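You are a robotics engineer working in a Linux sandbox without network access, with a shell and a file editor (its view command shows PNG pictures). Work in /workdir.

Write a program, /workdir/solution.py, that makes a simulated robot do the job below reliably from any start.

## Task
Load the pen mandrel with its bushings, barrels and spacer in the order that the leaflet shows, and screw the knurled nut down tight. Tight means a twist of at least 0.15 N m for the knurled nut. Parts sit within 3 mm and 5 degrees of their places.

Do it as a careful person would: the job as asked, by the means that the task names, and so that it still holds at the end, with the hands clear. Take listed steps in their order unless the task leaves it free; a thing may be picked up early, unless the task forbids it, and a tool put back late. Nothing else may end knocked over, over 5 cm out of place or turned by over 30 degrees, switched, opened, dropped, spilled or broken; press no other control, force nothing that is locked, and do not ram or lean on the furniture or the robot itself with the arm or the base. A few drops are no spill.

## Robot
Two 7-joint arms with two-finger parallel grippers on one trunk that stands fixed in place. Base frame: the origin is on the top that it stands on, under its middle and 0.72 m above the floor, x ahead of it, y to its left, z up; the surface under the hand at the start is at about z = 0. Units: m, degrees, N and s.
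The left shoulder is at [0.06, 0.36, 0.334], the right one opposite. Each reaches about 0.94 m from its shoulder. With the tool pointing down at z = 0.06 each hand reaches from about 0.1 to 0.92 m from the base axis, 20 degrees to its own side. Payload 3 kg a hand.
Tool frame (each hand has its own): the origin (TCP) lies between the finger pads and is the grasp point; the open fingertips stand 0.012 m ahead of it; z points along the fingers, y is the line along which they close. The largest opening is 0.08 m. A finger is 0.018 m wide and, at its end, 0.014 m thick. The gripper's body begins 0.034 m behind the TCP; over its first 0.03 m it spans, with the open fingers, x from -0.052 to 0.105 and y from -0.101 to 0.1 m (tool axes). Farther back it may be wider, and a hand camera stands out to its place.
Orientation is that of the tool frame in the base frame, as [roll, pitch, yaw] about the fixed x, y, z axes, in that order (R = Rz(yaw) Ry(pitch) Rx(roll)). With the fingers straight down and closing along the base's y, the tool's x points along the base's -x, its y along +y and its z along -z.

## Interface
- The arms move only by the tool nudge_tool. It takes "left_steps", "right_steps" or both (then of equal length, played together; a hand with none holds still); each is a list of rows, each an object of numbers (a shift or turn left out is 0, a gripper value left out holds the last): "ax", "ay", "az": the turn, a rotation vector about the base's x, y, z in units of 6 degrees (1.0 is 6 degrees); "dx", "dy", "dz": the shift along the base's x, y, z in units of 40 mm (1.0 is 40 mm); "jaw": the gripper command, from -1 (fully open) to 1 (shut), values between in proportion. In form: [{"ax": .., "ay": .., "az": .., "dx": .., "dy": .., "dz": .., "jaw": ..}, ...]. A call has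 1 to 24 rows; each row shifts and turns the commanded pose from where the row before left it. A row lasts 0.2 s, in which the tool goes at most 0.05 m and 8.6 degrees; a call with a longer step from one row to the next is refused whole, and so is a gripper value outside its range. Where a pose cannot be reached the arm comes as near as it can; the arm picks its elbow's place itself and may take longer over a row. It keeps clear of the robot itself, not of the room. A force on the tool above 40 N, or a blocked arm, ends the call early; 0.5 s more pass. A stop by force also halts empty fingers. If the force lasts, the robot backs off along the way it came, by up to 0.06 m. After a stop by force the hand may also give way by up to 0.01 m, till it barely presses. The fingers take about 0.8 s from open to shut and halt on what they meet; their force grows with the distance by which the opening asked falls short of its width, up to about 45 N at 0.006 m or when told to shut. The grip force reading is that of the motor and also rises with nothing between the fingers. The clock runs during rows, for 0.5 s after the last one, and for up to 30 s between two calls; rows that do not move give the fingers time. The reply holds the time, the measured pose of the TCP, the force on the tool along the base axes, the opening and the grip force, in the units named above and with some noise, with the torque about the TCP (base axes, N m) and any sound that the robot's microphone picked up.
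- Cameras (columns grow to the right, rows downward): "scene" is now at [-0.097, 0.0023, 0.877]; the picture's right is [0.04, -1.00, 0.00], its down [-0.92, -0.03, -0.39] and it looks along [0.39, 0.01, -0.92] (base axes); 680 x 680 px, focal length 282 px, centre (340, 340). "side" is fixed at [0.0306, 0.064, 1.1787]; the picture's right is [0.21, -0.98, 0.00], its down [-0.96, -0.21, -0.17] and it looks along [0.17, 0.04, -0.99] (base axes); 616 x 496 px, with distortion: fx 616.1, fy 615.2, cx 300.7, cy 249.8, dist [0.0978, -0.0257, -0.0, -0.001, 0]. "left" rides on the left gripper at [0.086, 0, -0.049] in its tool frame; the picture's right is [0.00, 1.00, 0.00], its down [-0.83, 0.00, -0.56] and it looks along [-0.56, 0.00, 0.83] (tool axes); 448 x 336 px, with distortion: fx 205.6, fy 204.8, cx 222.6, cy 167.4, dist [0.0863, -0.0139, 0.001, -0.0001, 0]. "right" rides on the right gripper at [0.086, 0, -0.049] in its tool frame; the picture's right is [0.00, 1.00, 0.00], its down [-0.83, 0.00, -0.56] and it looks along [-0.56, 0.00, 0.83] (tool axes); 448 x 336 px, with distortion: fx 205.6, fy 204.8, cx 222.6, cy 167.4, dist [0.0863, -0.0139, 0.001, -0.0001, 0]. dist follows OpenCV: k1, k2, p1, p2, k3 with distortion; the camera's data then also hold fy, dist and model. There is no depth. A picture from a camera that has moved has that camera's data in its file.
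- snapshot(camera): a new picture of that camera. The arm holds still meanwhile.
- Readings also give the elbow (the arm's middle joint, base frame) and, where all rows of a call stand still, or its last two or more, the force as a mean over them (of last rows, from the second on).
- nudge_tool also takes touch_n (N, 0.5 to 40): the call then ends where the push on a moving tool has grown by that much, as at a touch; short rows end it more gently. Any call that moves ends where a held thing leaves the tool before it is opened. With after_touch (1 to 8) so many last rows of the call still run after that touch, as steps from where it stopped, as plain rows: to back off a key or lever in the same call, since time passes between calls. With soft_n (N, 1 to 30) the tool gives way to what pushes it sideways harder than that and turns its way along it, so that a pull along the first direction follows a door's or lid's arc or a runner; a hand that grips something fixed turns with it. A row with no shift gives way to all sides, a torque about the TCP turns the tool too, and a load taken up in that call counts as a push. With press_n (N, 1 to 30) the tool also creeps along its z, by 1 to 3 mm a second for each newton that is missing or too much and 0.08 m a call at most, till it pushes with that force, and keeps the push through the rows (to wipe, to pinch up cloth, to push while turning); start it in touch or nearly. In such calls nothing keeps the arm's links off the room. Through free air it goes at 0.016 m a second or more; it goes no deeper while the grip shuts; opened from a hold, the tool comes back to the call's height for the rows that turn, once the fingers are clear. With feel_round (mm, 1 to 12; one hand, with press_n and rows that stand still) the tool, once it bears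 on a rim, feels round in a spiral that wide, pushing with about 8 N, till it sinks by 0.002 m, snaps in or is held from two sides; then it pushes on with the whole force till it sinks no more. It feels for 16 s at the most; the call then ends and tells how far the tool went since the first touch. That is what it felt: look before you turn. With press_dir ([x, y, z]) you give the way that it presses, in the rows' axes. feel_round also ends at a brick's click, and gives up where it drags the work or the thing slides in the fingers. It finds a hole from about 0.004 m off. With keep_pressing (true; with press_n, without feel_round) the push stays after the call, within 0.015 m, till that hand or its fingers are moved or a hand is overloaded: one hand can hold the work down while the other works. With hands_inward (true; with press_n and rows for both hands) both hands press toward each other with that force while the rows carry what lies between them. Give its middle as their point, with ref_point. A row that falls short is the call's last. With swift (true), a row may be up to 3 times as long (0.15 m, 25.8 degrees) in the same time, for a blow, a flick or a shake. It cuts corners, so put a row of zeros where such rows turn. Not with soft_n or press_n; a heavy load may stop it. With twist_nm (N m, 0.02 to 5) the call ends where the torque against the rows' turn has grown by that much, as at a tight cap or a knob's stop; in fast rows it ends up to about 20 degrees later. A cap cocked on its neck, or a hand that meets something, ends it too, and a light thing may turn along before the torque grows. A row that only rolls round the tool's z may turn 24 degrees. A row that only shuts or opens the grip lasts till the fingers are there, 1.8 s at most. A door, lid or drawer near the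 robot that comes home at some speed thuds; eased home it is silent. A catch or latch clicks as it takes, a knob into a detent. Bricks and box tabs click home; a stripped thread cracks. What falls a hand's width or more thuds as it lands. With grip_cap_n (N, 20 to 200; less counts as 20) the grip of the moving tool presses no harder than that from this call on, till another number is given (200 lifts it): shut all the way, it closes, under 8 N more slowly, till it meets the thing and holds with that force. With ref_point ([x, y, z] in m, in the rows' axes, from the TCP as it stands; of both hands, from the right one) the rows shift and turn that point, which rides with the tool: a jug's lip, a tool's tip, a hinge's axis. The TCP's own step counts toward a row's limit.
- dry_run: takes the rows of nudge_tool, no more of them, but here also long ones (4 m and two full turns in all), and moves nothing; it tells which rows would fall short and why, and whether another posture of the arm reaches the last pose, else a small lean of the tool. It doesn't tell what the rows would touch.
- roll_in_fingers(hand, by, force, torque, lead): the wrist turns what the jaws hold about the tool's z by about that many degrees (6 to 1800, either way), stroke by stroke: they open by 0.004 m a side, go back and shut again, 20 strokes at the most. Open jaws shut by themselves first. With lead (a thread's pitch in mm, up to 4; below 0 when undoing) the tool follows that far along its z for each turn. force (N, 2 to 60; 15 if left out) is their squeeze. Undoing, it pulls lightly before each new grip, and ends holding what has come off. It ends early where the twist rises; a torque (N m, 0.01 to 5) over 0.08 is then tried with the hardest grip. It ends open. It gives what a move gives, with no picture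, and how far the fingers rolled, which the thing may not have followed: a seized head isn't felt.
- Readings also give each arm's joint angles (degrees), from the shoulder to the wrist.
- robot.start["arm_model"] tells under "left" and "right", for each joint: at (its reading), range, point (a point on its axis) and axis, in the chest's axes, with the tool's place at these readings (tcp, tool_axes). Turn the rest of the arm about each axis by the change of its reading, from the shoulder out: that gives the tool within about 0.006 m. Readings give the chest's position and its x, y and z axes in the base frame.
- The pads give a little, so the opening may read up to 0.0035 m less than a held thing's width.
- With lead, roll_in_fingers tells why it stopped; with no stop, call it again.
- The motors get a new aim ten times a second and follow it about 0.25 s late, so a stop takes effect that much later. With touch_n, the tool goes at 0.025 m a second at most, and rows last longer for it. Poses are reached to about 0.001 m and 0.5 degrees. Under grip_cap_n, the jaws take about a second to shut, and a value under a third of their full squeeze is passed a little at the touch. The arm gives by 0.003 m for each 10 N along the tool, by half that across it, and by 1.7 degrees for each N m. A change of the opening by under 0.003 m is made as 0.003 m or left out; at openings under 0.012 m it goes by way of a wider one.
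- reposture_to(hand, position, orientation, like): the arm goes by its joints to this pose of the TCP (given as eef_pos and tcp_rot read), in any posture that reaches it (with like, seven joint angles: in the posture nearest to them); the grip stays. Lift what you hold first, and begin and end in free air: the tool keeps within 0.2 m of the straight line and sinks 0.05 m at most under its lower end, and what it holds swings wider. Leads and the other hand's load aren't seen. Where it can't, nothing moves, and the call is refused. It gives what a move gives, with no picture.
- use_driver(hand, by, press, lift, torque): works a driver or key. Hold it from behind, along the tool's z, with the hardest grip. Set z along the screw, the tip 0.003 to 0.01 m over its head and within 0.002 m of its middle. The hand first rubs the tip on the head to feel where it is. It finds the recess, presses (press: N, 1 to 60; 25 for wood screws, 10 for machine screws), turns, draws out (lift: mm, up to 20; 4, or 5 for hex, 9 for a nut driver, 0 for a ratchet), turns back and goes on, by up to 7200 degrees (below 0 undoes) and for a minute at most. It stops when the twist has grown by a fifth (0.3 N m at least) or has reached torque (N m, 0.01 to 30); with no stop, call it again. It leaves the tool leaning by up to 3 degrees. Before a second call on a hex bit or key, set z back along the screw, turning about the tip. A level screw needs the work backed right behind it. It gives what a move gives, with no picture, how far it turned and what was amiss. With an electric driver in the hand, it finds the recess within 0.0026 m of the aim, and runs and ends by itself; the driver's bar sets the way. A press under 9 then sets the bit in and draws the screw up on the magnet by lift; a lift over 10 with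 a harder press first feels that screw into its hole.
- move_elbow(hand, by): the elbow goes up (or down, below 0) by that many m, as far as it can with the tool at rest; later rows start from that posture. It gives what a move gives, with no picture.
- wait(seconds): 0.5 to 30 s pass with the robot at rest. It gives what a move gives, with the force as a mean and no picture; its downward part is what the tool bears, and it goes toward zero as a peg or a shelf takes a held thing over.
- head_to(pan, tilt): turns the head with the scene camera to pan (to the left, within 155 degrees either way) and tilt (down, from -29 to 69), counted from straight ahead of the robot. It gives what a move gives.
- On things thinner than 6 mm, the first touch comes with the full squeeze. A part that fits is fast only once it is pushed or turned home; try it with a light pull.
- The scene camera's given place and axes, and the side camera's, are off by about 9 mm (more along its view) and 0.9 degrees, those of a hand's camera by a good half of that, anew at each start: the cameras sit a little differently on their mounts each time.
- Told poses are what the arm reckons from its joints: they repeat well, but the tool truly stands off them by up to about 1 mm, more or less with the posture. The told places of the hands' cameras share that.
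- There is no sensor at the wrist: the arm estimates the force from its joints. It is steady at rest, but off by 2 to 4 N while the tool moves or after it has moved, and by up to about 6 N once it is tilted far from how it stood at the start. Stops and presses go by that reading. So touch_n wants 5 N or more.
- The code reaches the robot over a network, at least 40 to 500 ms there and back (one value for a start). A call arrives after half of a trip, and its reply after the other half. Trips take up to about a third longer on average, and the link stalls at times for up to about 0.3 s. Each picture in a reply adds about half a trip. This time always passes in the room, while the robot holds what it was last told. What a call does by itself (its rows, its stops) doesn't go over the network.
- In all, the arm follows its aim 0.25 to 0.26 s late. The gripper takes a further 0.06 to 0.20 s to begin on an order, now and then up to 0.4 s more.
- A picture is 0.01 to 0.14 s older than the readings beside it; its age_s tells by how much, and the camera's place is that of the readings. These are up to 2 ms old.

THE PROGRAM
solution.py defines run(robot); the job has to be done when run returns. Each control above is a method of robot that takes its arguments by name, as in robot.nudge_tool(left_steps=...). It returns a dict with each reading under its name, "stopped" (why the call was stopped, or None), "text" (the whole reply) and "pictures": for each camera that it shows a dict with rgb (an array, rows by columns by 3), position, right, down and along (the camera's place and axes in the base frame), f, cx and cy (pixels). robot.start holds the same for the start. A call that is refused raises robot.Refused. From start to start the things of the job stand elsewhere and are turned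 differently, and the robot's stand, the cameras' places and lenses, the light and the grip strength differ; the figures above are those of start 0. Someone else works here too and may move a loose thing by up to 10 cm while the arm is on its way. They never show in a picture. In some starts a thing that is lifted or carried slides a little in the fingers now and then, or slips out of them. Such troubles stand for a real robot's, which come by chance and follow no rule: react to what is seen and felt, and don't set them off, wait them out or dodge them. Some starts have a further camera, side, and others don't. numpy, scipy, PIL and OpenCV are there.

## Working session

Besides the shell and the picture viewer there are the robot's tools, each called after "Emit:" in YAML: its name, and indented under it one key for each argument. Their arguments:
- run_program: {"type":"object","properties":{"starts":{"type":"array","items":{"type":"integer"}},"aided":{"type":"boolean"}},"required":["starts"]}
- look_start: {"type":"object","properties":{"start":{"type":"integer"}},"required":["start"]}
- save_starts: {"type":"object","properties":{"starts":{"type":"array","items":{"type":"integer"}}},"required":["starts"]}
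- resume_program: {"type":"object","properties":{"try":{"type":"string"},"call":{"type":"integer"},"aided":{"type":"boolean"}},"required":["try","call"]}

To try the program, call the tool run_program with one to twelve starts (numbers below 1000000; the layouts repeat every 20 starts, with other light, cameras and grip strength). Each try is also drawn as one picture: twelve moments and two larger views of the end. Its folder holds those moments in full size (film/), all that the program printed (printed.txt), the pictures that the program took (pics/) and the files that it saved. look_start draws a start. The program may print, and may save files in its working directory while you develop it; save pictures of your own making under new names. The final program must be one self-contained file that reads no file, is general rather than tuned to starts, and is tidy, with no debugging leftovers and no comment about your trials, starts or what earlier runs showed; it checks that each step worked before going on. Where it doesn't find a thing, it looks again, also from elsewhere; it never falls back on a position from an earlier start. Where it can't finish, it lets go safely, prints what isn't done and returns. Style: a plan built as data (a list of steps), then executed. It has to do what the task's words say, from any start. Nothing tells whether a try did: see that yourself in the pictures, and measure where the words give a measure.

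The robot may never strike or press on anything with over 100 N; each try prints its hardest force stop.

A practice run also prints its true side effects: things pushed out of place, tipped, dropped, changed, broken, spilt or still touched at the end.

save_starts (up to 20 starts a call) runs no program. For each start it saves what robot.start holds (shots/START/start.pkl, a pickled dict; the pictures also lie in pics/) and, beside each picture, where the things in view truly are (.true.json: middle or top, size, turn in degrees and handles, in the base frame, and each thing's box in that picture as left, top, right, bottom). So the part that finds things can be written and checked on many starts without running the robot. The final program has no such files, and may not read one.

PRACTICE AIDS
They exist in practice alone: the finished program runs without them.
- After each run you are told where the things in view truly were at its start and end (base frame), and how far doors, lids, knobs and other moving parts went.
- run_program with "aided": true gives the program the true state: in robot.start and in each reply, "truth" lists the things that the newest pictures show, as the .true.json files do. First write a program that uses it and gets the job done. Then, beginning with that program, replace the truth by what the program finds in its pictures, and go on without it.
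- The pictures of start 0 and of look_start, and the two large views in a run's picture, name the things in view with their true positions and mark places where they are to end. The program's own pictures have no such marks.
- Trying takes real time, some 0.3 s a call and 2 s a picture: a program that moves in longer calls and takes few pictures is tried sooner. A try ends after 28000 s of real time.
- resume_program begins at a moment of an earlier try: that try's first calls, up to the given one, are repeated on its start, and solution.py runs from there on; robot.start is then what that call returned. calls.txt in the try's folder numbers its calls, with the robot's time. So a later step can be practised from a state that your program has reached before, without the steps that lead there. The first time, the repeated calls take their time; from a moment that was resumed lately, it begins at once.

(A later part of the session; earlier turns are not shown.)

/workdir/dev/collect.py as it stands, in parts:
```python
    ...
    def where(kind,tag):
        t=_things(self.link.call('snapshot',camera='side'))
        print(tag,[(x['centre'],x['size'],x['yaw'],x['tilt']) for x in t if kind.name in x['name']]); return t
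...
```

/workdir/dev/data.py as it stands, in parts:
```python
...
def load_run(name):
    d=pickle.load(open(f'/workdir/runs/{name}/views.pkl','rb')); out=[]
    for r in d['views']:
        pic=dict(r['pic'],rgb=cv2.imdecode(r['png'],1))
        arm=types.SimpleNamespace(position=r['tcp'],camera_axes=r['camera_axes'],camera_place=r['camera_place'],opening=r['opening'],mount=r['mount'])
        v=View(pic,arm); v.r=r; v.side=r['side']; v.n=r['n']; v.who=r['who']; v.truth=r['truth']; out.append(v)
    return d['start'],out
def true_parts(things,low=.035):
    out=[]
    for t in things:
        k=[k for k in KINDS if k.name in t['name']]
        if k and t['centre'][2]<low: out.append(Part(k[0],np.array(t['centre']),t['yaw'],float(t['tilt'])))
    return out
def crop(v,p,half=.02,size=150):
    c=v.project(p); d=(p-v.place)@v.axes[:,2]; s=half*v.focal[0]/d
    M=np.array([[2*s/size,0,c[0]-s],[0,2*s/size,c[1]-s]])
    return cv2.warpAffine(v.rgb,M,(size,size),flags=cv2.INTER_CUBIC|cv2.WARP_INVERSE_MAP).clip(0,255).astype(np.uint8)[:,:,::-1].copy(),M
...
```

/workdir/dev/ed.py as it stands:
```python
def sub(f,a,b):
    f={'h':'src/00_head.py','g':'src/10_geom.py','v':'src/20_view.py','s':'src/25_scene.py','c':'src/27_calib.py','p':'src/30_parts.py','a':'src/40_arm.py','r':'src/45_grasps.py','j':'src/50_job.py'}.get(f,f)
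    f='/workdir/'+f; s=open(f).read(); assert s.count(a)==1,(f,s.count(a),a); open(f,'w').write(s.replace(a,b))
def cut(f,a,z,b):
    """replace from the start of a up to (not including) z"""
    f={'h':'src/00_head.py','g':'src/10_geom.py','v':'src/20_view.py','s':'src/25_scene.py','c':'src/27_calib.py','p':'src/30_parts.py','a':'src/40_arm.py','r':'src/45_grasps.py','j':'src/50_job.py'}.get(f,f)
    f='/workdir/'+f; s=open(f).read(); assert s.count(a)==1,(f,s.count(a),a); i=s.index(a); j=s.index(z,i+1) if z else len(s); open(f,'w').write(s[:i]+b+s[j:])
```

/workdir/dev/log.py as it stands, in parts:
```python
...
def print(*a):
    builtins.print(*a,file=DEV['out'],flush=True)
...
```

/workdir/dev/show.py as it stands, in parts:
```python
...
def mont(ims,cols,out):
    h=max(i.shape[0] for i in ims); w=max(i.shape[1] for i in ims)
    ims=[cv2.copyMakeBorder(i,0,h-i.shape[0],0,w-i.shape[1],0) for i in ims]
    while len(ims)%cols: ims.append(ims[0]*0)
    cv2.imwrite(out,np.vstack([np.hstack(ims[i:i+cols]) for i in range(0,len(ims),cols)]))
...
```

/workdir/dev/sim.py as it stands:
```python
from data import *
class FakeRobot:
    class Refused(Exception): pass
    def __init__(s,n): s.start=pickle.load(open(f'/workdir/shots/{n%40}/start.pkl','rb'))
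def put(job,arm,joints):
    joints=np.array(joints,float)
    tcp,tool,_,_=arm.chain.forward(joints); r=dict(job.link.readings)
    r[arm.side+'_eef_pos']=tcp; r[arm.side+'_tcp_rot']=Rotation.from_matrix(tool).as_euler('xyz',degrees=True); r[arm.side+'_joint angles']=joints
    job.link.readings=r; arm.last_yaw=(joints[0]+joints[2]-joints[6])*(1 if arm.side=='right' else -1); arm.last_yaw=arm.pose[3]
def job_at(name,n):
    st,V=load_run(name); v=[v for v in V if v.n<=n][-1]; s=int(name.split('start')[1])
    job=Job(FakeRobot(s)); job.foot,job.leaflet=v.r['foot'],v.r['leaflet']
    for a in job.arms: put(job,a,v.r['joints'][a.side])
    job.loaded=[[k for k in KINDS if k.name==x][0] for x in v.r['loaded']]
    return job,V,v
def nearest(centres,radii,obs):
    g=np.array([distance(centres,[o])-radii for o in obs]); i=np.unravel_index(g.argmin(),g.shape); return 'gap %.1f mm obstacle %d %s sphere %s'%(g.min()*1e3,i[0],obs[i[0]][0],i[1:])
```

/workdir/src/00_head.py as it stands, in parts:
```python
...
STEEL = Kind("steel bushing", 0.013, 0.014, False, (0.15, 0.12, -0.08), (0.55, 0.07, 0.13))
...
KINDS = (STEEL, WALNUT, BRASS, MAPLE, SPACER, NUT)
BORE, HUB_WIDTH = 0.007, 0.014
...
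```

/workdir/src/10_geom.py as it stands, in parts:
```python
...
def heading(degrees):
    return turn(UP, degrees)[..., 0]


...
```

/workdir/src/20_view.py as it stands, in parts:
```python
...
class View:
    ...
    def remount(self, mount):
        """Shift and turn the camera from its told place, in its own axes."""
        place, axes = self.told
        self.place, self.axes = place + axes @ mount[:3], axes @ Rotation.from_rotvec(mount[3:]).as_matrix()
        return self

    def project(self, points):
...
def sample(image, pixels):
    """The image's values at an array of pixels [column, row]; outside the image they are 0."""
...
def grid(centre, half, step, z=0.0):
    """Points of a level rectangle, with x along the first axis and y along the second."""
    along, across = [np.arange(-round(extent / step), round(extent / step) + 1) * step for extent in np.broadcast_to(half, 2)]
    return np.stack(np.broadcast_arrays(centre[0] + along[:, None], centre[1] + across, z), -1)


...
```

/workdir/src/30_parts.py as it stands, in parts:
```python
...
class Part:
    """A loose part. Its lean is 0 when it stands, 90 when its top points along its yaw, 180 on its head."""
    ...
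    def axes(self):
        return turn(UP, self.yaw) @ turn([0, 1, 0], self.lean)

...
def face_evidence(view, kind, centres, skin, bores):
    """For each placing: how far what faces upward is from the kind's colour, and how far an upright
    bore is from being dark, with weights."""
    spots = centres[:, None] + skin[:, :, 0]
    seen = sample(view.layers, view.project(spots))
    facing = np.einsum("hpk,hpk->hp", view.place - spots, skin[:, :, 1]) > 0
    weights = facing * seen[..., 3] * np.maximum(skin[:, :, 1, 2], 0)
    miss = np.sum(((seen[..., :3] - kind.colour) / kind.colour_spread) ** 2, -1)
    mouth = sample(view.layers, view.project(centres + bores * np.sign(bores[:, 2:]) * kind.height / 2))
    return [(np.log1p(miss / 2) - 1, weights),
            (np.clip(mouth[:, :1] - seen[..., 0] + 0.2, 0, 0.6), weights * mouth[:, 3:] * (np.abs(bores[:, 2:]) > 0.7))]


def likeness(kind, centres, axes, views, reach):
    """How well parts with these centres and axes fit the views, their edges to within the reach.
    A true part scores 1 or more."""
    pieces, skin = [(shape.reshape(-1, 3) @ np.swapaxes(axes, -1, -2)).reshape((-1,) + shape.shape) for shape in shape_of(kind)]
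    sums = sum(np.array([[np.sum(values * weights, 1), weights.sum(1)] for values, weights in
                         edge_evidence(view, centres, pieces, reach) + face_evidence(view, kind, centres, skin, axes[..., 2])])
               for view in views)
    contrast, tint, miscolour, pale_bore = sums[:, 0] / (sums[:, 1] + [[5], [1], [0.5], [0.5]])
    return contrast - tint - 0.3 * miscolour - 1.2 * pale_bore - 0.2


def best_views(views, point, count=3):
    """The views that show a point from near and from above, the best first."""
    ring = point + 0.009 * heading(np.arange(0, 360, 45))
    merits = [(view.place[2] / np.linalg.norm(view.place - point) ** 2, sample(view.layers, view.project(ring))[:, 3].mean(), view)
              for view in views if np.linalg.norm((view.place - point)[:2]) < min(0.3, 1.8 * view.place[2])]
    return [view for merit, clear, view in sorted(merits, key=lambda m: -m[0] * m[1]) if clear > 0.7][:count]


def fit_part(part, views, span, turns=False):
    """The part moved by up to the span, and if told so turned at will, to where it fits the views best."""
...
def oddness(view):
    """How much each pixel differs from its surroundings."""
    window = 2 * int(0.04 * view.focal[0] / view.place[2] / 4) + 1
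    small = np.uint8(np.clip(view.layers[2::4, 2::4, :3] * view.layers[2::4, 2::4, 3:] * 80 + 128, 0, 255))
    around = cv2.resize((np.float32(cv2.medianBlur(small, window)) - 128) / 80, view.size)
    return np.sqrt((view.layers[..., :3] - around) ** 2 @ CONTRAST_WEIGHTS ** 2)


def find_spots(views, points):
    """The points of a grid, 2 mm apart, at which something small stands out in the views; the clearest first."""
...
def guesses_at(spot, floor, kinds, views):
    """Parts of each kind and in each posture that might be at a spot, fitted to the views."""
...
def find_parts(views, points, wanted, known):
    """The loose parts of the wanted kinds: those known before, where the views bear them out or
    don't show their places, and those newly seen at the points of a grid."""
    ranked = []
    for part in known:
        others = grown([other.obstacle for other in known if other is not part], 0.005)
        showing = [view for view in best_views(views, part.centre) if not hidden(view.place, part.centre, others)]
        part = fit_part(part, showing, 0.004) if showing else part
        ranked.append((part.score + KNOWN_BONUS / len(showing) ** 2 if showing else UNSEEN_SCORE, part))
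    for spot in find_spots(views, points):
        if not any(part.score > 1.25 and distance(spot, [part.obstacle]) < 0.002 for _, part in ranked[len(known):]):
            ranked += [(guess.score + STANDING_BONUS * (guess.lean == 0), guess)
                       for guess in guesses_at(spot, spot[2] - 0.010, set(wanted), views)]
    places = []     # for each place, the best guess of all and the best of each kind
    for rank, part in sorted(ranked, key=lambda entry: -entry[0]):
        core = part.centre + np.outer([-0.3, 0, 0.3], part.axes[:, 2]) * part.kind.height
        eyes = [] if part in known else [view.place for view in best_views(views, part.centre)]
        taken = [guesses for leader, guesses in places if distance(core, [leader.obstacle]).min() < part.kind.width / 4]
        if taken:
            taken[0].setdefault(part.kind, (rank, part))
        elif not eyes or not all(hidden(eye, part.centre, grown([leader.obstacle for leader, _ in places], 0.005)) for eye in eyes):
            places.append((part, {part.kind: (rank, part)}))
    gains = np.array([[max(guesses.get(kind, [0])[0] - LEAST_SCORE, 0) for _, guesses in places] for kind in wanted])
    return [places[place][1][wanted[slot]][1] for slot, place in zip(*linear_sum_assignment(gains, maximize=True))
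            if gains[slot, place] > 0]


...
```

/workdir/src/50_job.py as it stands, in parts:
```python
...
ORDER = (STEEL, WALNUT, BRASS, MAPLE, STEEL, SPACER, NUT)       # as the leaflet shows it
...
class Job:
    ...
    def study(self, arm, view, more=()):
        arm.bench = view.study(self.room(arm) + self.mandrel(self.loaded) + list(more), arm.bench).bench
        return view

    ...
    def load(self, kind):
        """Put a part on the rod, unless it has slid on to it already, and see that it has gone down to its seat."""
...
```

View /workdir/dev/m0.png

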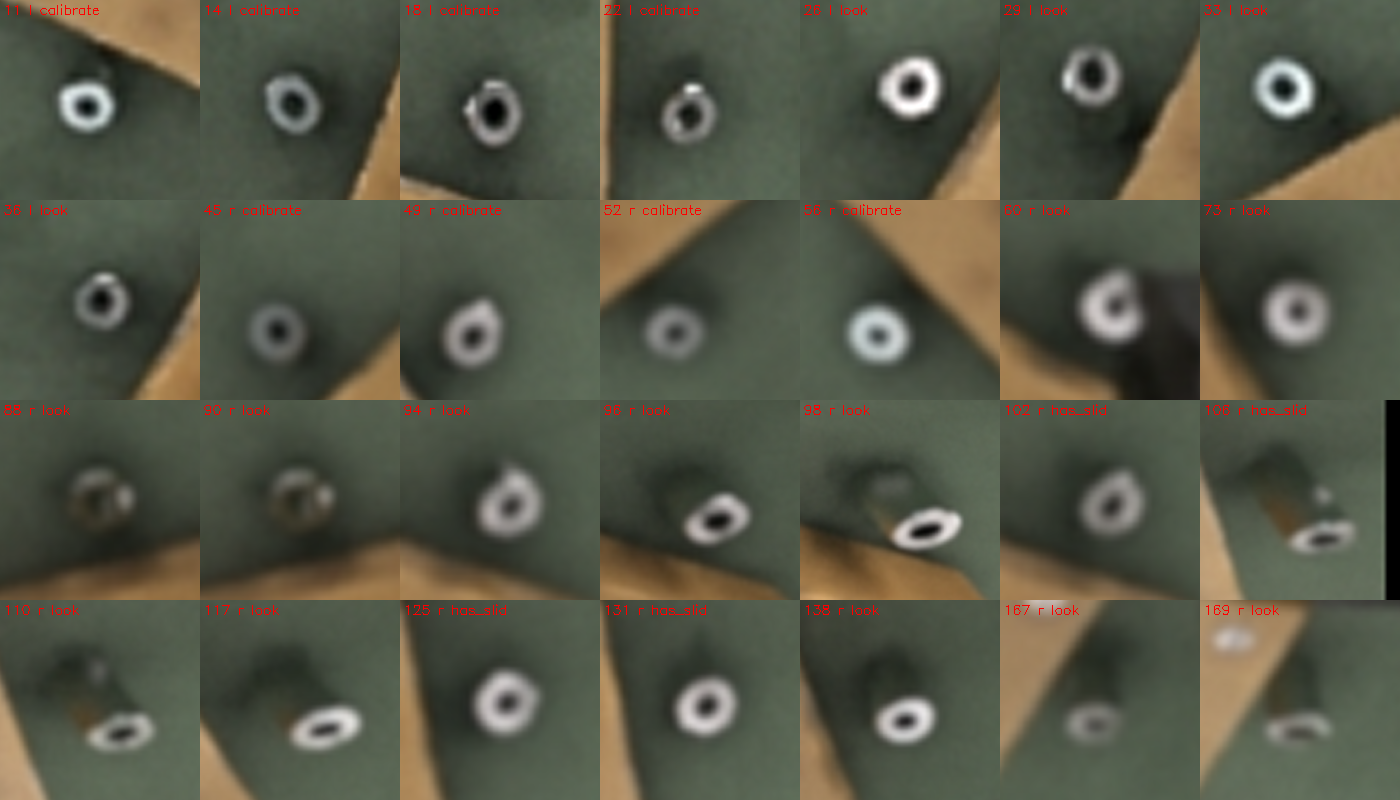

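```bash
cd /workdir; sed -n 74,90p runs/034_start9/printed.txt | cut -c1-200; cat > dev/t28.py <<'E'
import sys; sys.path.insert(0,'/workdir/dev')
from sim import *
job,V,v=job_at('034_start9',73); V=[v for v in V if v.n<=73]
arm={a.side:a for a in job.arms}
last={v.side:v.r['mount'] for v in load_run('034_start9')[1]}; last['left']=[v for v in V if v.side=='left'][-1].r['mount']
for v in V: v.remount(last[v.side]); job.study(arm[v.side],v)
P=np.array([.192,.162,.007])
spots=find_spots(V,grid([0.27, 0], [0.40, 0.75], 0.002, 0.01)); print(spots.round(3))
bv=best_views(V,P); print([v.n for v in bv])
for s in spots:
    if np.linalg.norm(s-P)<.02:
        print('spot',s,[v.n for v in best_views(V,s)])
        for g in guesses_at(s,0,set(ORDER),V): print(g.kind.name,g.centre,g.lean,'%.2f'%g.score)
print(fit_part(Part(STEEL,P),bv,.004))
for v in V: print(v.n,'%.2f'%fit_part(Part(STEEL,P),[v],.004).score,end='; ')
print([(p.kind.name,p.centre,p.lean,round(p.score,2)) for p in find_parts(V,grid([0.27, 0], [0.40, 0.75], 0.002, 0.01),ORDER,[])])
E
python dev/t28.py
```

```text
      PARTS [] missing ['steel bushing']
      plan right scan 68 ([0.161, 0.021, 0.255, 60.0, 30.0], 'gap 83 merit 3') 1.2s
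   70 nudg r go [161.2, 21.8, 254.7] [-179.8, -29.9, -119.9] F [0.0, -0.6, 2.2] Tz 0.15 w 0.0799 t 162.7 
   71 repo r go [161.0, 21.3, 254.7] [-179.8, -29.9, -119.9] F [-0.2, 0.3, 1.9] Tz 0.17 w 0.0799 t 164.4 
   72 nudg r scan [161.3, 21.3, 254.7] [-179.8, -29.9, -119.9] F [-0.1, 0.3, 1.8] Tz 0.17 w 0.0799 t 165.6 
      plan right scan 68 ([0.361, 0.021, 0.255, 60.0, 30.0], 'gap 79 merit 3') 1.1s
   74 nudg r go [361.6, 21.1, 254.5] [179.8, -30.1, -119.8] F [0.6, -0.1, -1.0] Tz 0.01 w 0.0799 t 169.2 
   75 nudg r scan [361.1, 21.2, 254.7] [179.9, -30.0, -119.8] F [0.6, -0.1, -1.0] Tz 0.02 w 0.0799 t 170.4 
      plan right scan 68 ([0.37, -0.237, 0.255, 30.0, 30.0], 'gap 48 merit 3') 1.5s
   77 nudg r go [370.7, -237.7, 255.4] [179.9, -29.8, -149.9] F [1.4, 1.3, 0.6] Tz 0.22 w 0.0799 t 174.5 
   78 repo r go [370.8, -237.4, 255.3] [179.9, -29.9, -149.9] F [1.6, 0.7, 2.0] Tz 0.17 w 0.0799 t 176.2 
   79 nudg r scan [370.8, -237.4, 255.4] [179.9, -29.8, -149.9] F [1.6, 0.6, 1.9] Tz 0.16 w 0.0799 t 177.4 
      plan right scan 68 ([0.191, -0.179, 0.255, 60.0, 30.0], 'gap 61 merit 3') 0.9s
   81 nudg r go [191.1, -179.2, 254.6] [-179.7, -30.1, -120.2] F [1.2, -0.1, 1.1] Tz 0.1 w 0.0799 t 180.8 
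   82 nudg r scan [191.4, -179.1, 254.6] [-179.7, -30.1, -120.3] F [1.1, -0.1, 1.2] Tz 0.11 w 0.0799 t 182.0 
      PARTS ['steel [194, 164, 6] lean 90 s 1.13'] missing []
STEP make room round the rod
[[ 0.416  0.072  0.01 ]
 [ 0.326  0.152  0.01 ]
 [ 0.334  0.278  0.01 ]
 [ 0.364  0.328  0.01 ]
 [ 0.37   0.342  0.01 ]
 [ 0.372 -0.532  0.01 ]
 [ 0.388 -0.464  0.01 ]
 [ 0.258  0.302  0.01 ]
 [ 0.234 -0.466  0.01 ]
 [ 0.106  0.298  0.01 ]
 [ 0.484 -0.464  0.01 ]
 [ 0.198 -0.466  0.01 ]
 [ 0.46  -0.464  0.01 ]
 [ 0.502 -0.462  0.01 ]
 [ 0.214 -0.466  0.01 ]
 [ 0.178 -0.464  0.01 ]
 [ 0.318 -0.466  0.01 ]
 [ 0.156 -0.462  0.01 ]
 [ 0.614 -0.466  0.01 ]
 [ 0.34  -0.464  0.01 ]
 [ 0.558 -0.464  0.01 ]
 [ 0.594 -0.464  0.01 ]
 [ 0.432 -0.464  0.01 ]
 [ 0.126 -0.462  0.01 ]
 [ 0.204  0.162  0.01 ]
 [ 0.464 -0.564  0.01 ]
 [ 0.206  0.038  0.01 ]
 [ 0.292  0.118  0.01 ]
 [ 0.418 -0.544  0.01 ]
 [ 0.274  0.09   0.01 ]
 [ 0.054  0.036  0.01 ]
 [ 0.258  0.09   0.01 ]
 [ 0.41  -0.588  0.01 ]
 [ 0.064 -0.01   0.01 ]
 [ 0.292  0.174  0.01 ]
 [ 0.292  0.146  0.01 ]
 [ 0.53   0.49   0.01 ]
 [ 0.584 -0.368  0.01 ]
 [ 0.042  0.266  0.01 ]
 [ 0.16   0.75   0.01 ]
 [-0.13   0.042  0.01 ]
 [ 0.128 -0.324  0.01 ]
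 [ 0.108 -0.3    0.01 ]
 [ 0.224  0.09   0.01 ]
 [ 0.05  -0.268  0.01 ]
 [ 0.11   0.75   0.01 ]
 [ 0.278  0.208  0.01 ]
 [ 0.236  0.208  0.01 ]
 [ 0.298  0.75   0.01 ]
 [ 0.492  0.46   0.01 ]
 [-0.13   0.366  0.01 ]
 [ 0.252  0.208  0.01 ]
 [-0.13   0.31   0.01 ]
 [ 0.326  0.75   0.01 ]
 [ 0.576  0.75   0.01 ]
 [ 0.652 -0.274  0.01 ]
 [ 0.074  0.75   0.01 ]
 [ 0.626  0.75   0.01 ]
 [ 0.462  0.75   0.01 ]
 [ 0.086  0.536  0.01 ]
 [-0.13   0.288  0.01 ]
 [ 0.462  0.5    0.01 ]
 [ 0.452  0.068  0.01 ]
 [ 0.468  0.488  0.01 ]
 [ 0.452  0.048  0.01 ]
 [ 0.136  0.376  0.01 ]
 [ 0.472 -0.014  0.01 ]
 [ 0.138 -0.368  0.01 ]
 [ 0.468  0.462  0.01 ]
 [ 0.166 -0.49   0.01 ]
 [ 0.384 -0.496  0.01 ]
 [ 0.468  0.522  0.01 ]]
[18, 49, 45]
spot [0.204 0.162 0.01 ] []
Part(kind=Kind(name='steel bushing', width=0.013, height=0.014, square=False, colour=(0.15, 0.12, -0.08), colour_spread=(0.55, 0.07, 0.13), hub=0.0), centre=array([0.192, 0.163, 0.007]), yaw=np.float64(0.0), lean=0.0, score=np.float64(1.2765609718031978))
11 1.43; 14 1.35; 18 1.58; 22 1.31; 26 1.37; 29 1.32; 33 1.34; 36 1.35; 45 1.07; 49 1.16; 52 0.94; 56 1.03; 60 0.91; 63 0.93; 66 -0.20; 69 -0.20; 73 0.96; [('steel bushing', array([0.206, 0.039, 0.007]), 0, np.float64(0.86)), ('long walnut barrel', array([0.366, 0.33 , 0.026]), 0, np.float64(1.13)), ('brass bushing', array([0.326, 0.152, 0.006]), 0, np.float64(1.32)), ('short maple barrel', array([0.331, 0.272, 0.021]), 0, np.float64(1.31)), ('spacer', array([0.257, 0.304, 0.006]), 0, np.float64(1.22)), ('knurled nut', array([0.416, 0.074, 0.007]), 0, np.float64(1.48))]
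```

```bash
cd /workdir; cat >> dev/t28.py <<'E'
points=grid([.25,.12],[.10,.12],.002,.01); total=weight=0
for view in V:
    pixels = view.project(points)
    clear = sample(view.layers, pixels)[..., 3] * (view.place[2] / np.linalg.norm(points - view.place, axis=-1)) ** 3
    total, weight = total + clear * np.minimum(sample(oddness(view), pixels), 0.8), weight + clear
raw=total/(weight+.15)
total, weight = [cv2.GaussianBlur(layer, (0, 0), 1.6) for layer in (total, weight)]
odd = cv2.GaussianBlur(total / (weight + 0.15), (0, 0), 1.2)
def sh(x,s=500): return cv2.cvtColor(cv2.resize(np.uint8(np.clip(x*s,0,255)),None,fx=4,fy=4,interpolation=0),cv2.COLOR_GRAY2BGR)
v=V[0]; o=oddness(v)
mont([sh(raw),sh(odd),sh(weight,25),np.uint8(v.rgb[:,:,::-1]*(.5+.5*v.layers[...,3:])),cv2.cvtColor(np.uint8(np.clip(o*300,0,255)),cv2.COLOR_GRAY2BGR)],3,'dev/m0.png')
print(odd[12:34,81].round(2))
E
python dev/t28.py | tail -2
```

```text
11 1.43; 14 1.35; 18 1.58; 22 1.31; 26 1.37; 29 1.32; 33 1.34; 36 1.35; 45 1.07; 49 1.16; 52 0.94; 56 1.03; 60 0.91; 63 0.93; 66 -0.20; 69 -0.20; 73 0.96; [('steel bushing', array([0.206, 0.039, 0.007]), 0, np.float64(0.86)), ('long walnut barrel', array([0.366, 0.33 , 0.026]), 0, np.float64(1.13)), ('brass bushing', array([0.326, 0.152, 0.006]), 0, np.float64(1.32)), ('short maple barrel', array([0.331, 0.272, 0.021]), 0, np.float64(1.31)), ('spacer', array([0.257, 0.304, 0.006]), 0, np.float64(1.22)), ('knurled nut', array([0.416, 0.074, 0.007]), 0, np.float64(1.48))]
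[0.06 0.08 0.11 0.15 0.22 0.29 0.36 0.42 0.46 0.49 0.5  0.5  0.51 0.51 0.52 0.52 0.51 0.49 0.44 0.35 0.23 0.11]
```

View /workdir/dev/m0.png

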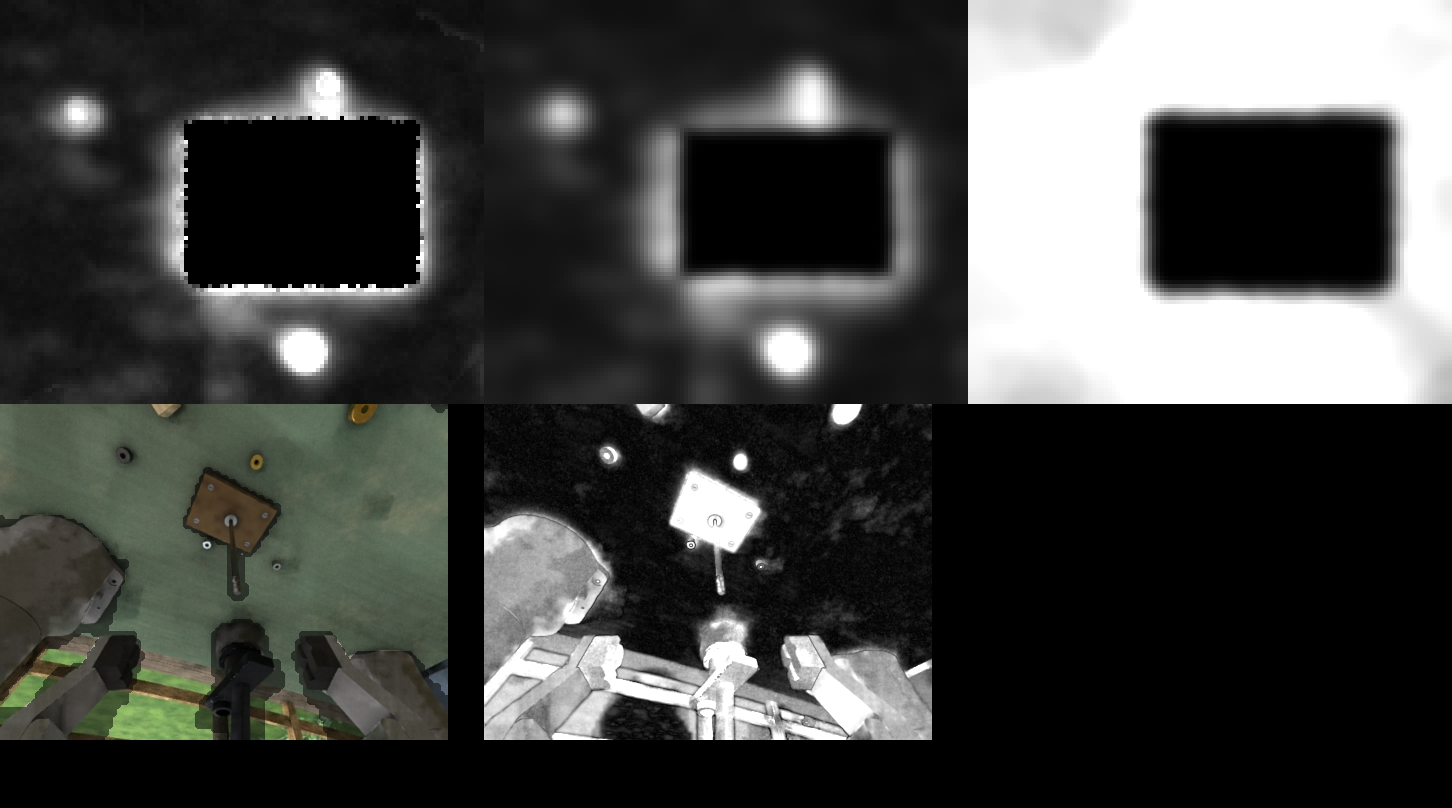

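```bash
cd /workdir; cat > dev/reg.py <<'E'
"""perception regression: the calibration views and triples of later looks, from scratch, against truth"""
import sys; sys.path.insert(0,'/workdir/dev')
from sim import *
def check(job,V,tag):
    T=[]
    for v in V:
        for p in true_parts(v.truth or [],.05):
            if not any(np.linalg.norm(p.centre-q.centre)<.004 for q in T) and np.linalg.norm((p.centre-job.rod)[:2])>.01: T.append(p)
    F=find_parts(V,grid([0.27, 0], [0.40, 0.75], 0.002, 0.01),ORDER[len(job.loaded):],[]); out=[]; good=0
    for t in T:
        if not best_views(V,t.centre): continue
        m=[f for f in F if f.kind is t.kind and np.linalg.norm(f.centre-t.centre)<.004 and (f.lean==90)==(60<t.lean<120)]
        if m: F.remove(m[0]); good+=1
        else: out.append('MISS %s %s l%d'%(t.kind.name[:7],(t.centre*1e3).round().astype(int),t.lean))
    out+=['FALSE %s %s l%d s%.2f'%(f.kind.name[:7],(f.centre*1e3).round().astype(int),f.lean,f.score) for f in F]
    if out: print(tag,*out,flush=True)
    return good,sum('MISS' in o for o in out),len(F)
tot=np.zeros(3,int)
for name in sys.argv[1:]:
    st,A=load_run(name); n0=max(v.n for v in A if v.who=='calibrate')+14
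    job,_,_=job_at(name,n0); arm={a.side:a for a in job.arms}; last={v.side:v.r['mount'] for v in A}
    V=[v for v in A if v.n<=n0]
    for v in V: v.remount(last[v.side]); job.study(arm[v.side],v)
    tot+=check(job,V,name+' all')
    for v in [v for v in A if v.n>n0 and v.who=='look' and not v.r['held'] and v.tcp[2]>.2][::2]:
        job.loaded=[[k for k in KINDS if k.name==x][0] for x in v.r['loaded']]
        job.study(arm[v.side],v); tot+=check(job,[v],'%s %d'%(name,v.n))
print('good miss false',tot)
E
A="034_start1 034_start2 034_start3 034_start5 034_start9"; B="034_start6 034_start7 034_start8 031_start0 031_start4 031_start23"
(python dev/reg.py $A > /tmp/r0a.txt & python dev/reg.py $B > /tmp/r0b.txt; wait); tail -n1 /tmp/r0?.txt
cat > /tmp/e.py <<'E'
import sys; sys.path.insert(0,'/workdir/dev')
from ed import *
sub('p','''    total, weight = [cv2.GaussianBlur(layer, (0, 0), 1.6) for layer in (total, weight)]
    odd = cv2.GaussianBlur(total / (weight + 0.15), (0, 0), 1.2)
''','''    roomy = cv2.erode(np.uint8(weight > 0.01), cv2.getStructuringElement(cv2.MORPH_ELLIPSE, (9, 9)))
    total, weight = [cv2.GaussianBlur(layer, (0, 0), 1.6) for layer in (total, weight)]
    odd = cv2.GaussianBlur(total / (weight + 0.15), (0, 0), 1.2) * roomy
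''')
sub('p','''    for spot in find_spots(views, points):
''','''    doubtful = [np.r_[part.centre[:2], part.floor + 0.010] for part in known if part.lean]
    for spot in doubtful + list(find_spots(views, points)):
''')
E
python /tmp/e.py; (python dev/reg.py $A > /tmp/r1a.txt & python dev/reg.py $B > /tmp/r1b.txt; wait); tail -n1 /tmp/r1?.txt; cat /tmp/r0?.txt > /tmp/r0; cat /tmp/r1?.txt > /tmp/r1; diff /tmp/r0 /tmp/r1 | cut -c1-200
```

```text
==> /tmp/r0a.txt <==
good miss false [156  18  22]

==> /tmp/r0b.txt <==
good miss false [165   4   3]
==> /tmp/r1a.txt <==
good miss false [165   9  28]

==> /tmp/r1b.txt <==
good miss false [165   4   9]
0a1
> 034_start1 143 MISS steel b [ 322 -180    7] l0 FALSE steel b [ 272 -358    6] l90 s0.99
2,3c3
< 034_start2 all MISS short m [200 159  21] l0
< 034_start2 77 FALSE short m [200 159  20] l0 s1.28
---
> 034_start2 77 FALSE steel b [319  95   7] l0 s0.87 FALSE short m [200 159  20] l0 s1.29
4a5
> 034_start3 134 FALSE spacer [ 465 -128    6] l0 s1.33
12c13
< 034_start5 70 FALSE knurled [136 -33   7] l0 s1.41
---
> 034_start5 70 FALSE knurled [137 -36   7] l0 s1.23
13a15
> 034_start5 233 FALSE steel b [122 306   6] l90 s0.75
15d16
< 034_start9 all MISS steel b [192 162   7] l0
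18c19
< 034_start9 88 MISS steel b [192 162   7] l0 FALSE long wa [365 329  26] l0 s1.13
---
> 034_start9 88 MISS steel b [192 162   7] l0 FALSE steel b [192 162   6] l90 s0.78 FALSE long wa [365 329  26] l0 s1.13
22,30c23,25
< 034_start9 281 MISS steel b [192 162   7] l0
< 034_start9 285 MISS steel b [192 162   7] l0
< 034_start9 289 MISS steel b [192 162   7] l0
< 034_start9 293 MISS steel b [192 162   7] l0
< 034_start9 297 MISS steel b [192 162   7] l0
< 034_start9 301 MISS steel b [192 162   7] l0
< 034_start9 305 MISS steel b [192 162   7] l0
< 034_start9 309 MISS steel b [192 162   7] l0
< good miss false [156  18  22]
---
> 034_start9 244 FALSE steel b [194 164   7] l0 s0.74
> good miss false [165   9  28]
> 034_start6 228 FALSE steel b [ 276 -115    6] l90 s0.87
33c28
< 034_start8 106 MISS short m [345 174  21] l0
---
> 034_start8 106 MISS short m [345 174  21] l0 FALSE steel b [238 238   7] l0 s1.07
34a30,31
> 031_start0 99 FALSE steel b [ 327 -156    6] l90 s0.73
> 031_start0 154 FALSE steel b [162 152   7] l0 s1.27
35a33
> 031_start0 358 FALSE knurled [180 -62  12] l90 s0.97
37c35,36
< good miss false [165   4   3]
---
> 031_start23 134 FALSE spacer [ 466 -130    6] l0 s0.93
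> good miss false [165   4   9]
```

```bash
cd /workdir; cat > dev/t29.py <<'E'
import sys; sys.path.insert(0,'/workdir/dev')
from sim import *
import re
ims=[]; cache_={}
for l in open(sys.argv[1]):
    w=l.split()
    if w[0]=='good' or w[1]=='all': continue
    if w[0] not in cache_: cache_={w[0]:load_run(w[0])[1]}
    v=[v for v in cache_[w[0]] if v.n==int(w[1])][0]
    for kind,name,xyz,rest in re.findall(r'(MISS|FALSE) (.{4,7}) \[([^\]]*)\] (l\d+(?: s[\d.]+)?)',l):
        p=np.array(xyz.split(),float)/1e3; im,M=crop(v,p,.035,170)
        cv2.putText(im,'%s %s %s'%(kind[0],name[:5],rest),(3,14),0,.45,(0,0,255),1); cv2.putText(im,w[0][2:].replace('start','')+' '+w[1],(3,164),0,.45,(0,255,255),1); cv2.circle(im,(85,85),2,(0,0,255),1); ims.append(im)
mont(ims[:54],9,'dev/m0.png')
E
python dev/t29.py /tmp/r1
```

```text
(no output)
```

View /workdir/dev/m0.png

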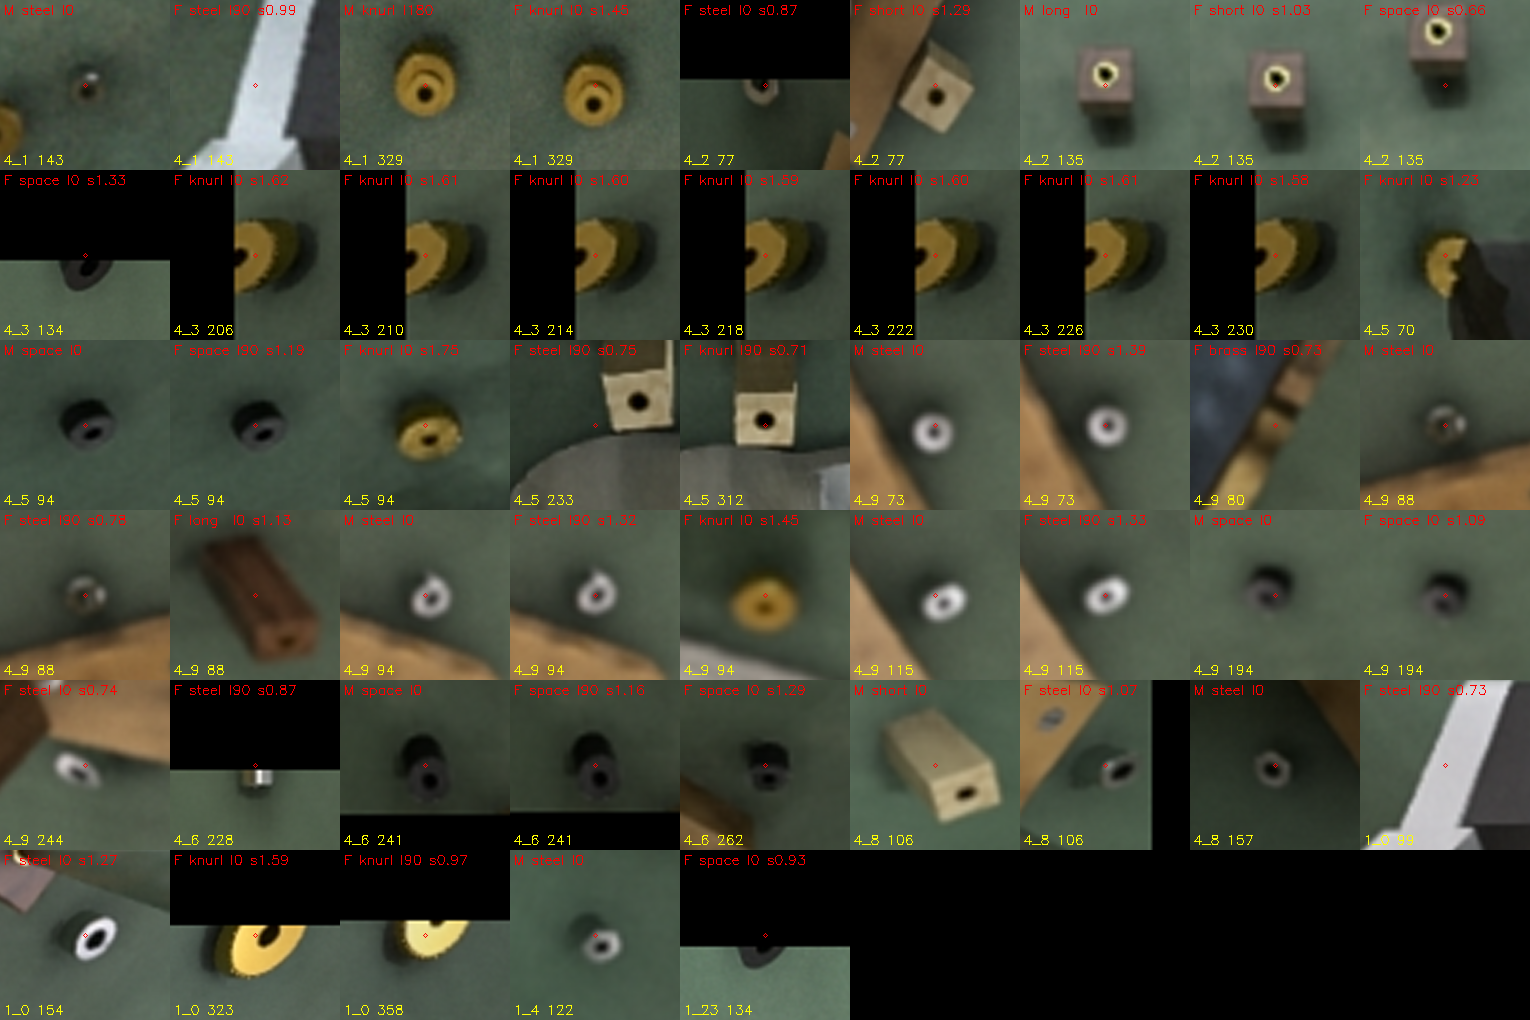

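```bash
cd /workdir; ls runs | tr '\n' ' '; cat > dev/t30.py <<'E'
"""margin of the true posture over the others, single views"""
import sys; sys.path.insert(0,'/workdir/dev')
from sim import *
import os
rng=np.random.default_rng(0); out=[]
for name in sys.argv[2:]:
    st,A=load_run(name); n0=max(v.n for v in A if v.who=='calibrate')+14
    job,_,_=job_at(name,n0); arm={a.side:a for a in job.arms}; last={v.side:v.r['mount'] for v in A}; seen=set()
    for v in A:
        if v.r['held'] or v.who not in('look','calibrate'): continue
        key=tuple((v.tcp*300).round())
        if key in seen: continue
        seen.add(key); done=False
        job.loaded=[[k for k in KINDS if k.name==x][0] for x in v.r['loaded']]
        for t in true_parts(v.truth or []):
            if t.kind.square or np.linalg.norm((t.centre-job.rod)[:2])<.01 or t.centre[2]>.014: continue
            lean=90*round(t.lean/90)
            if lean==0 and rng.random()>.12: continue
            if not done: v.remount(last[v.side]); job.study(arm[v.side],v); done=True
            if not best_views([v],t.centre): continue
            s={l:fit_part(Part(t.kind,np.r_[t.centre[:2],(t.kind.width if l==90 else t.kind.height)/2],0,l),[v],.006,True).score for l in (0,90,180)[:2+bool(t.kind.hub)]}
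            out.append((name,v.n,t.kind.name,lean,s))
pickle.dump(out,open(sys.argv[1],'wb'))
E
cat > dev/t31.py <<'E'
import sys,pickle,numpy as np
D=[x for f in sys.argv[1:] for x in pickle.load(open(f,'rb'))]
for k in sorted({(d[2],d[3]) for d in D}):
    m=np.array([d[4][k[1]]-max(s for l,s in d[4].items() if l!=k[1]) for d in D if (d[2],d[3])==k]); s=[d[4][k[1]] for d in D if (d[2],d[3])==k]
    print(k,len(m),'margin',np.percentile(m,[0,5,15,50]).round(2),'wrong',(m<(-.08 if k[1]==0 else .08)).sum(),'score',np.percentile(s,[0,5,50]).round(2))
E
A="034_start1 034_start2 034_start3 034_start5 034_start9 031_start3"; B="034_start6 034_start7 034_start8 031_start0 031_start4 031_start23"
(python dev/t30.py /tmp/a0.pkl $A & python dev/t30.py /tmp/b0.pkl $B; wait); python dev/t31.py /tmp/a0.pkl /tmp/b0.pkl
cp src/30_parts.py /tmp/30_old.py
cat > /tmp/e.py <<'E'
import sys; sys.path.insert(0,'/workdir/dev')
from ed import *
sub('p','''    """For each placing: how far what faces upward is from the kind's colour, and how far an upright
    bore is from being dark, with weights."""''','''    """For each placing: how far what faces upward is from the kind's colour, and how far a bore that
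    should show fails to or one shows where none should, with weights."""''')
sub('p','''    return [(np.log1p(miss / 2) - 1, weights),
            (np.clip(mouth[:, :1] - seen[..., 0] + 0.2, 0, 0.6), weights * mouth[:, 3:] * (np.abs(bores[:, 2:]) > 0.7))]
''','''    rim = np.r_[[[0, 0, 0]], heading(np.arange(0, 360, 45)) @ view.axes.T * (kind.width + BORE) / 4]
    middle = sample(view.layers, view.project(centres[:, None] + rim))[..., 0]
    amiss = np.where(np.abs(bores[:, 2:]) > 0.7, mouth[:, :1] - seen[..., 0] + 0.2, middle[:, 1:].min(1)[:, None] - middle[:, :1])
    return [(np.log1p(miss / 2) - 1, weights), (np.clip(amiss, 0, 0.6), weights * mouth[:, 3:])]
''')
sub('p','miscolour, pale_bore =','miscolour, wrong_bore ='); sub('p','1.2 * pale_bore','1.2 * wrong_bore')
E
python /tmp/e.py; (python dev/t30.py /tmp/a1.pkl $A & python dev/t30.py /tmp/b1.pkl $B; wait); python dev/t31.py /tmp/a1.pkl /tmp/b1.pkl
```

```text
002_start0 003_start0 004_start0 005_start19 007_start7 008_start0 008_start1 009_start11 009_start13 009_start15 009_start19 009_start2 009_start3 009_start6 009_start8 010_start0 010_start1 011_start0 011_start1 012_start0 013_start0 014_start0 015_start0 015_start13 015_start15 015_start3 016_start13 017_start13 018_start13 019_start13 020_start13 021_start13 022_start13 023_start0 024_start0 025_start0 026_start3 027_start0 028_start3 029_start20 029_start21 029_start22 029_start23 029_start24 029_start3 030_start0 031_start0 031_start23 031_start3 031_start4 032_start3 033_start0 034_start1 034_start2 034_start3 034_start5 034_start6 034_start7 034_start8 034_start9 035_start5 036_start7 ('brass bushing', 0) 25 margin [0.05 0.18 0.21 0.34] wrong 0 score [1.27 1.37 1.64]
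('knurled nut', 0) 38 margin [0.1  0.12 0.21 0.28] wrong 0 score [1.21 1.25 1.61]
('knurled nut', 90) 8 margin [0.34 0.39 0.48 0.61] wrong 0 score [1.37 1.39 1.43]
('knurled nut', 180) 6 margin [-0.14 -0.14 -0.14  0.08] wrong 3 score [1.24 1.26 1.36]
('spacer', 0) 27 margin [-0.03 -0.02  0.06  0.24] wrong 0 score [0.8  0.99 1.27]
('steel bushing', 0) 44 margin [-0.33  0.03  0.15  0.31] wrong 1 score [0.75 0.87 1.21]
('steel bushing', 90) 5 margin [0.44 0.46 0.49 0.54] wrong 0 score [0.94 0.98 1.18]
('brass bushing', 0) 25 margin [0.05 0.18 0.21 0.35] wrong 0 score [1.27 1.37 1.64]
('knurled nut', 0) 38 margin [0.1  0.12 0.21 0.28] wrong 0 score [1.21 1.25 1.61]
('knurled nut', 90) 8 margin [0.34 0.39 0.48 0.61] wrong 0 score [1.37 1.39 1.43]
('knurled nut', 180) 6 margin [-0.14 -0.14 -0.14  0.08] wrong 3 score [1.24 1.26 1.36]
('spacer', 0) 27 margin [-0.03 -0.02  0.06  0.24] wrong 0 score [0.8  0.99 1.27]
('steel bushing', 0) 44 margin [-0.24  0.14  0.19  0.37] wrong 1 score [0.75 0.87 1.21]
('steel bushing', 90) 5 margin [0.44 0.46 0.49 0.54] wrong 0 score [0.94 0.98 1.18]
```

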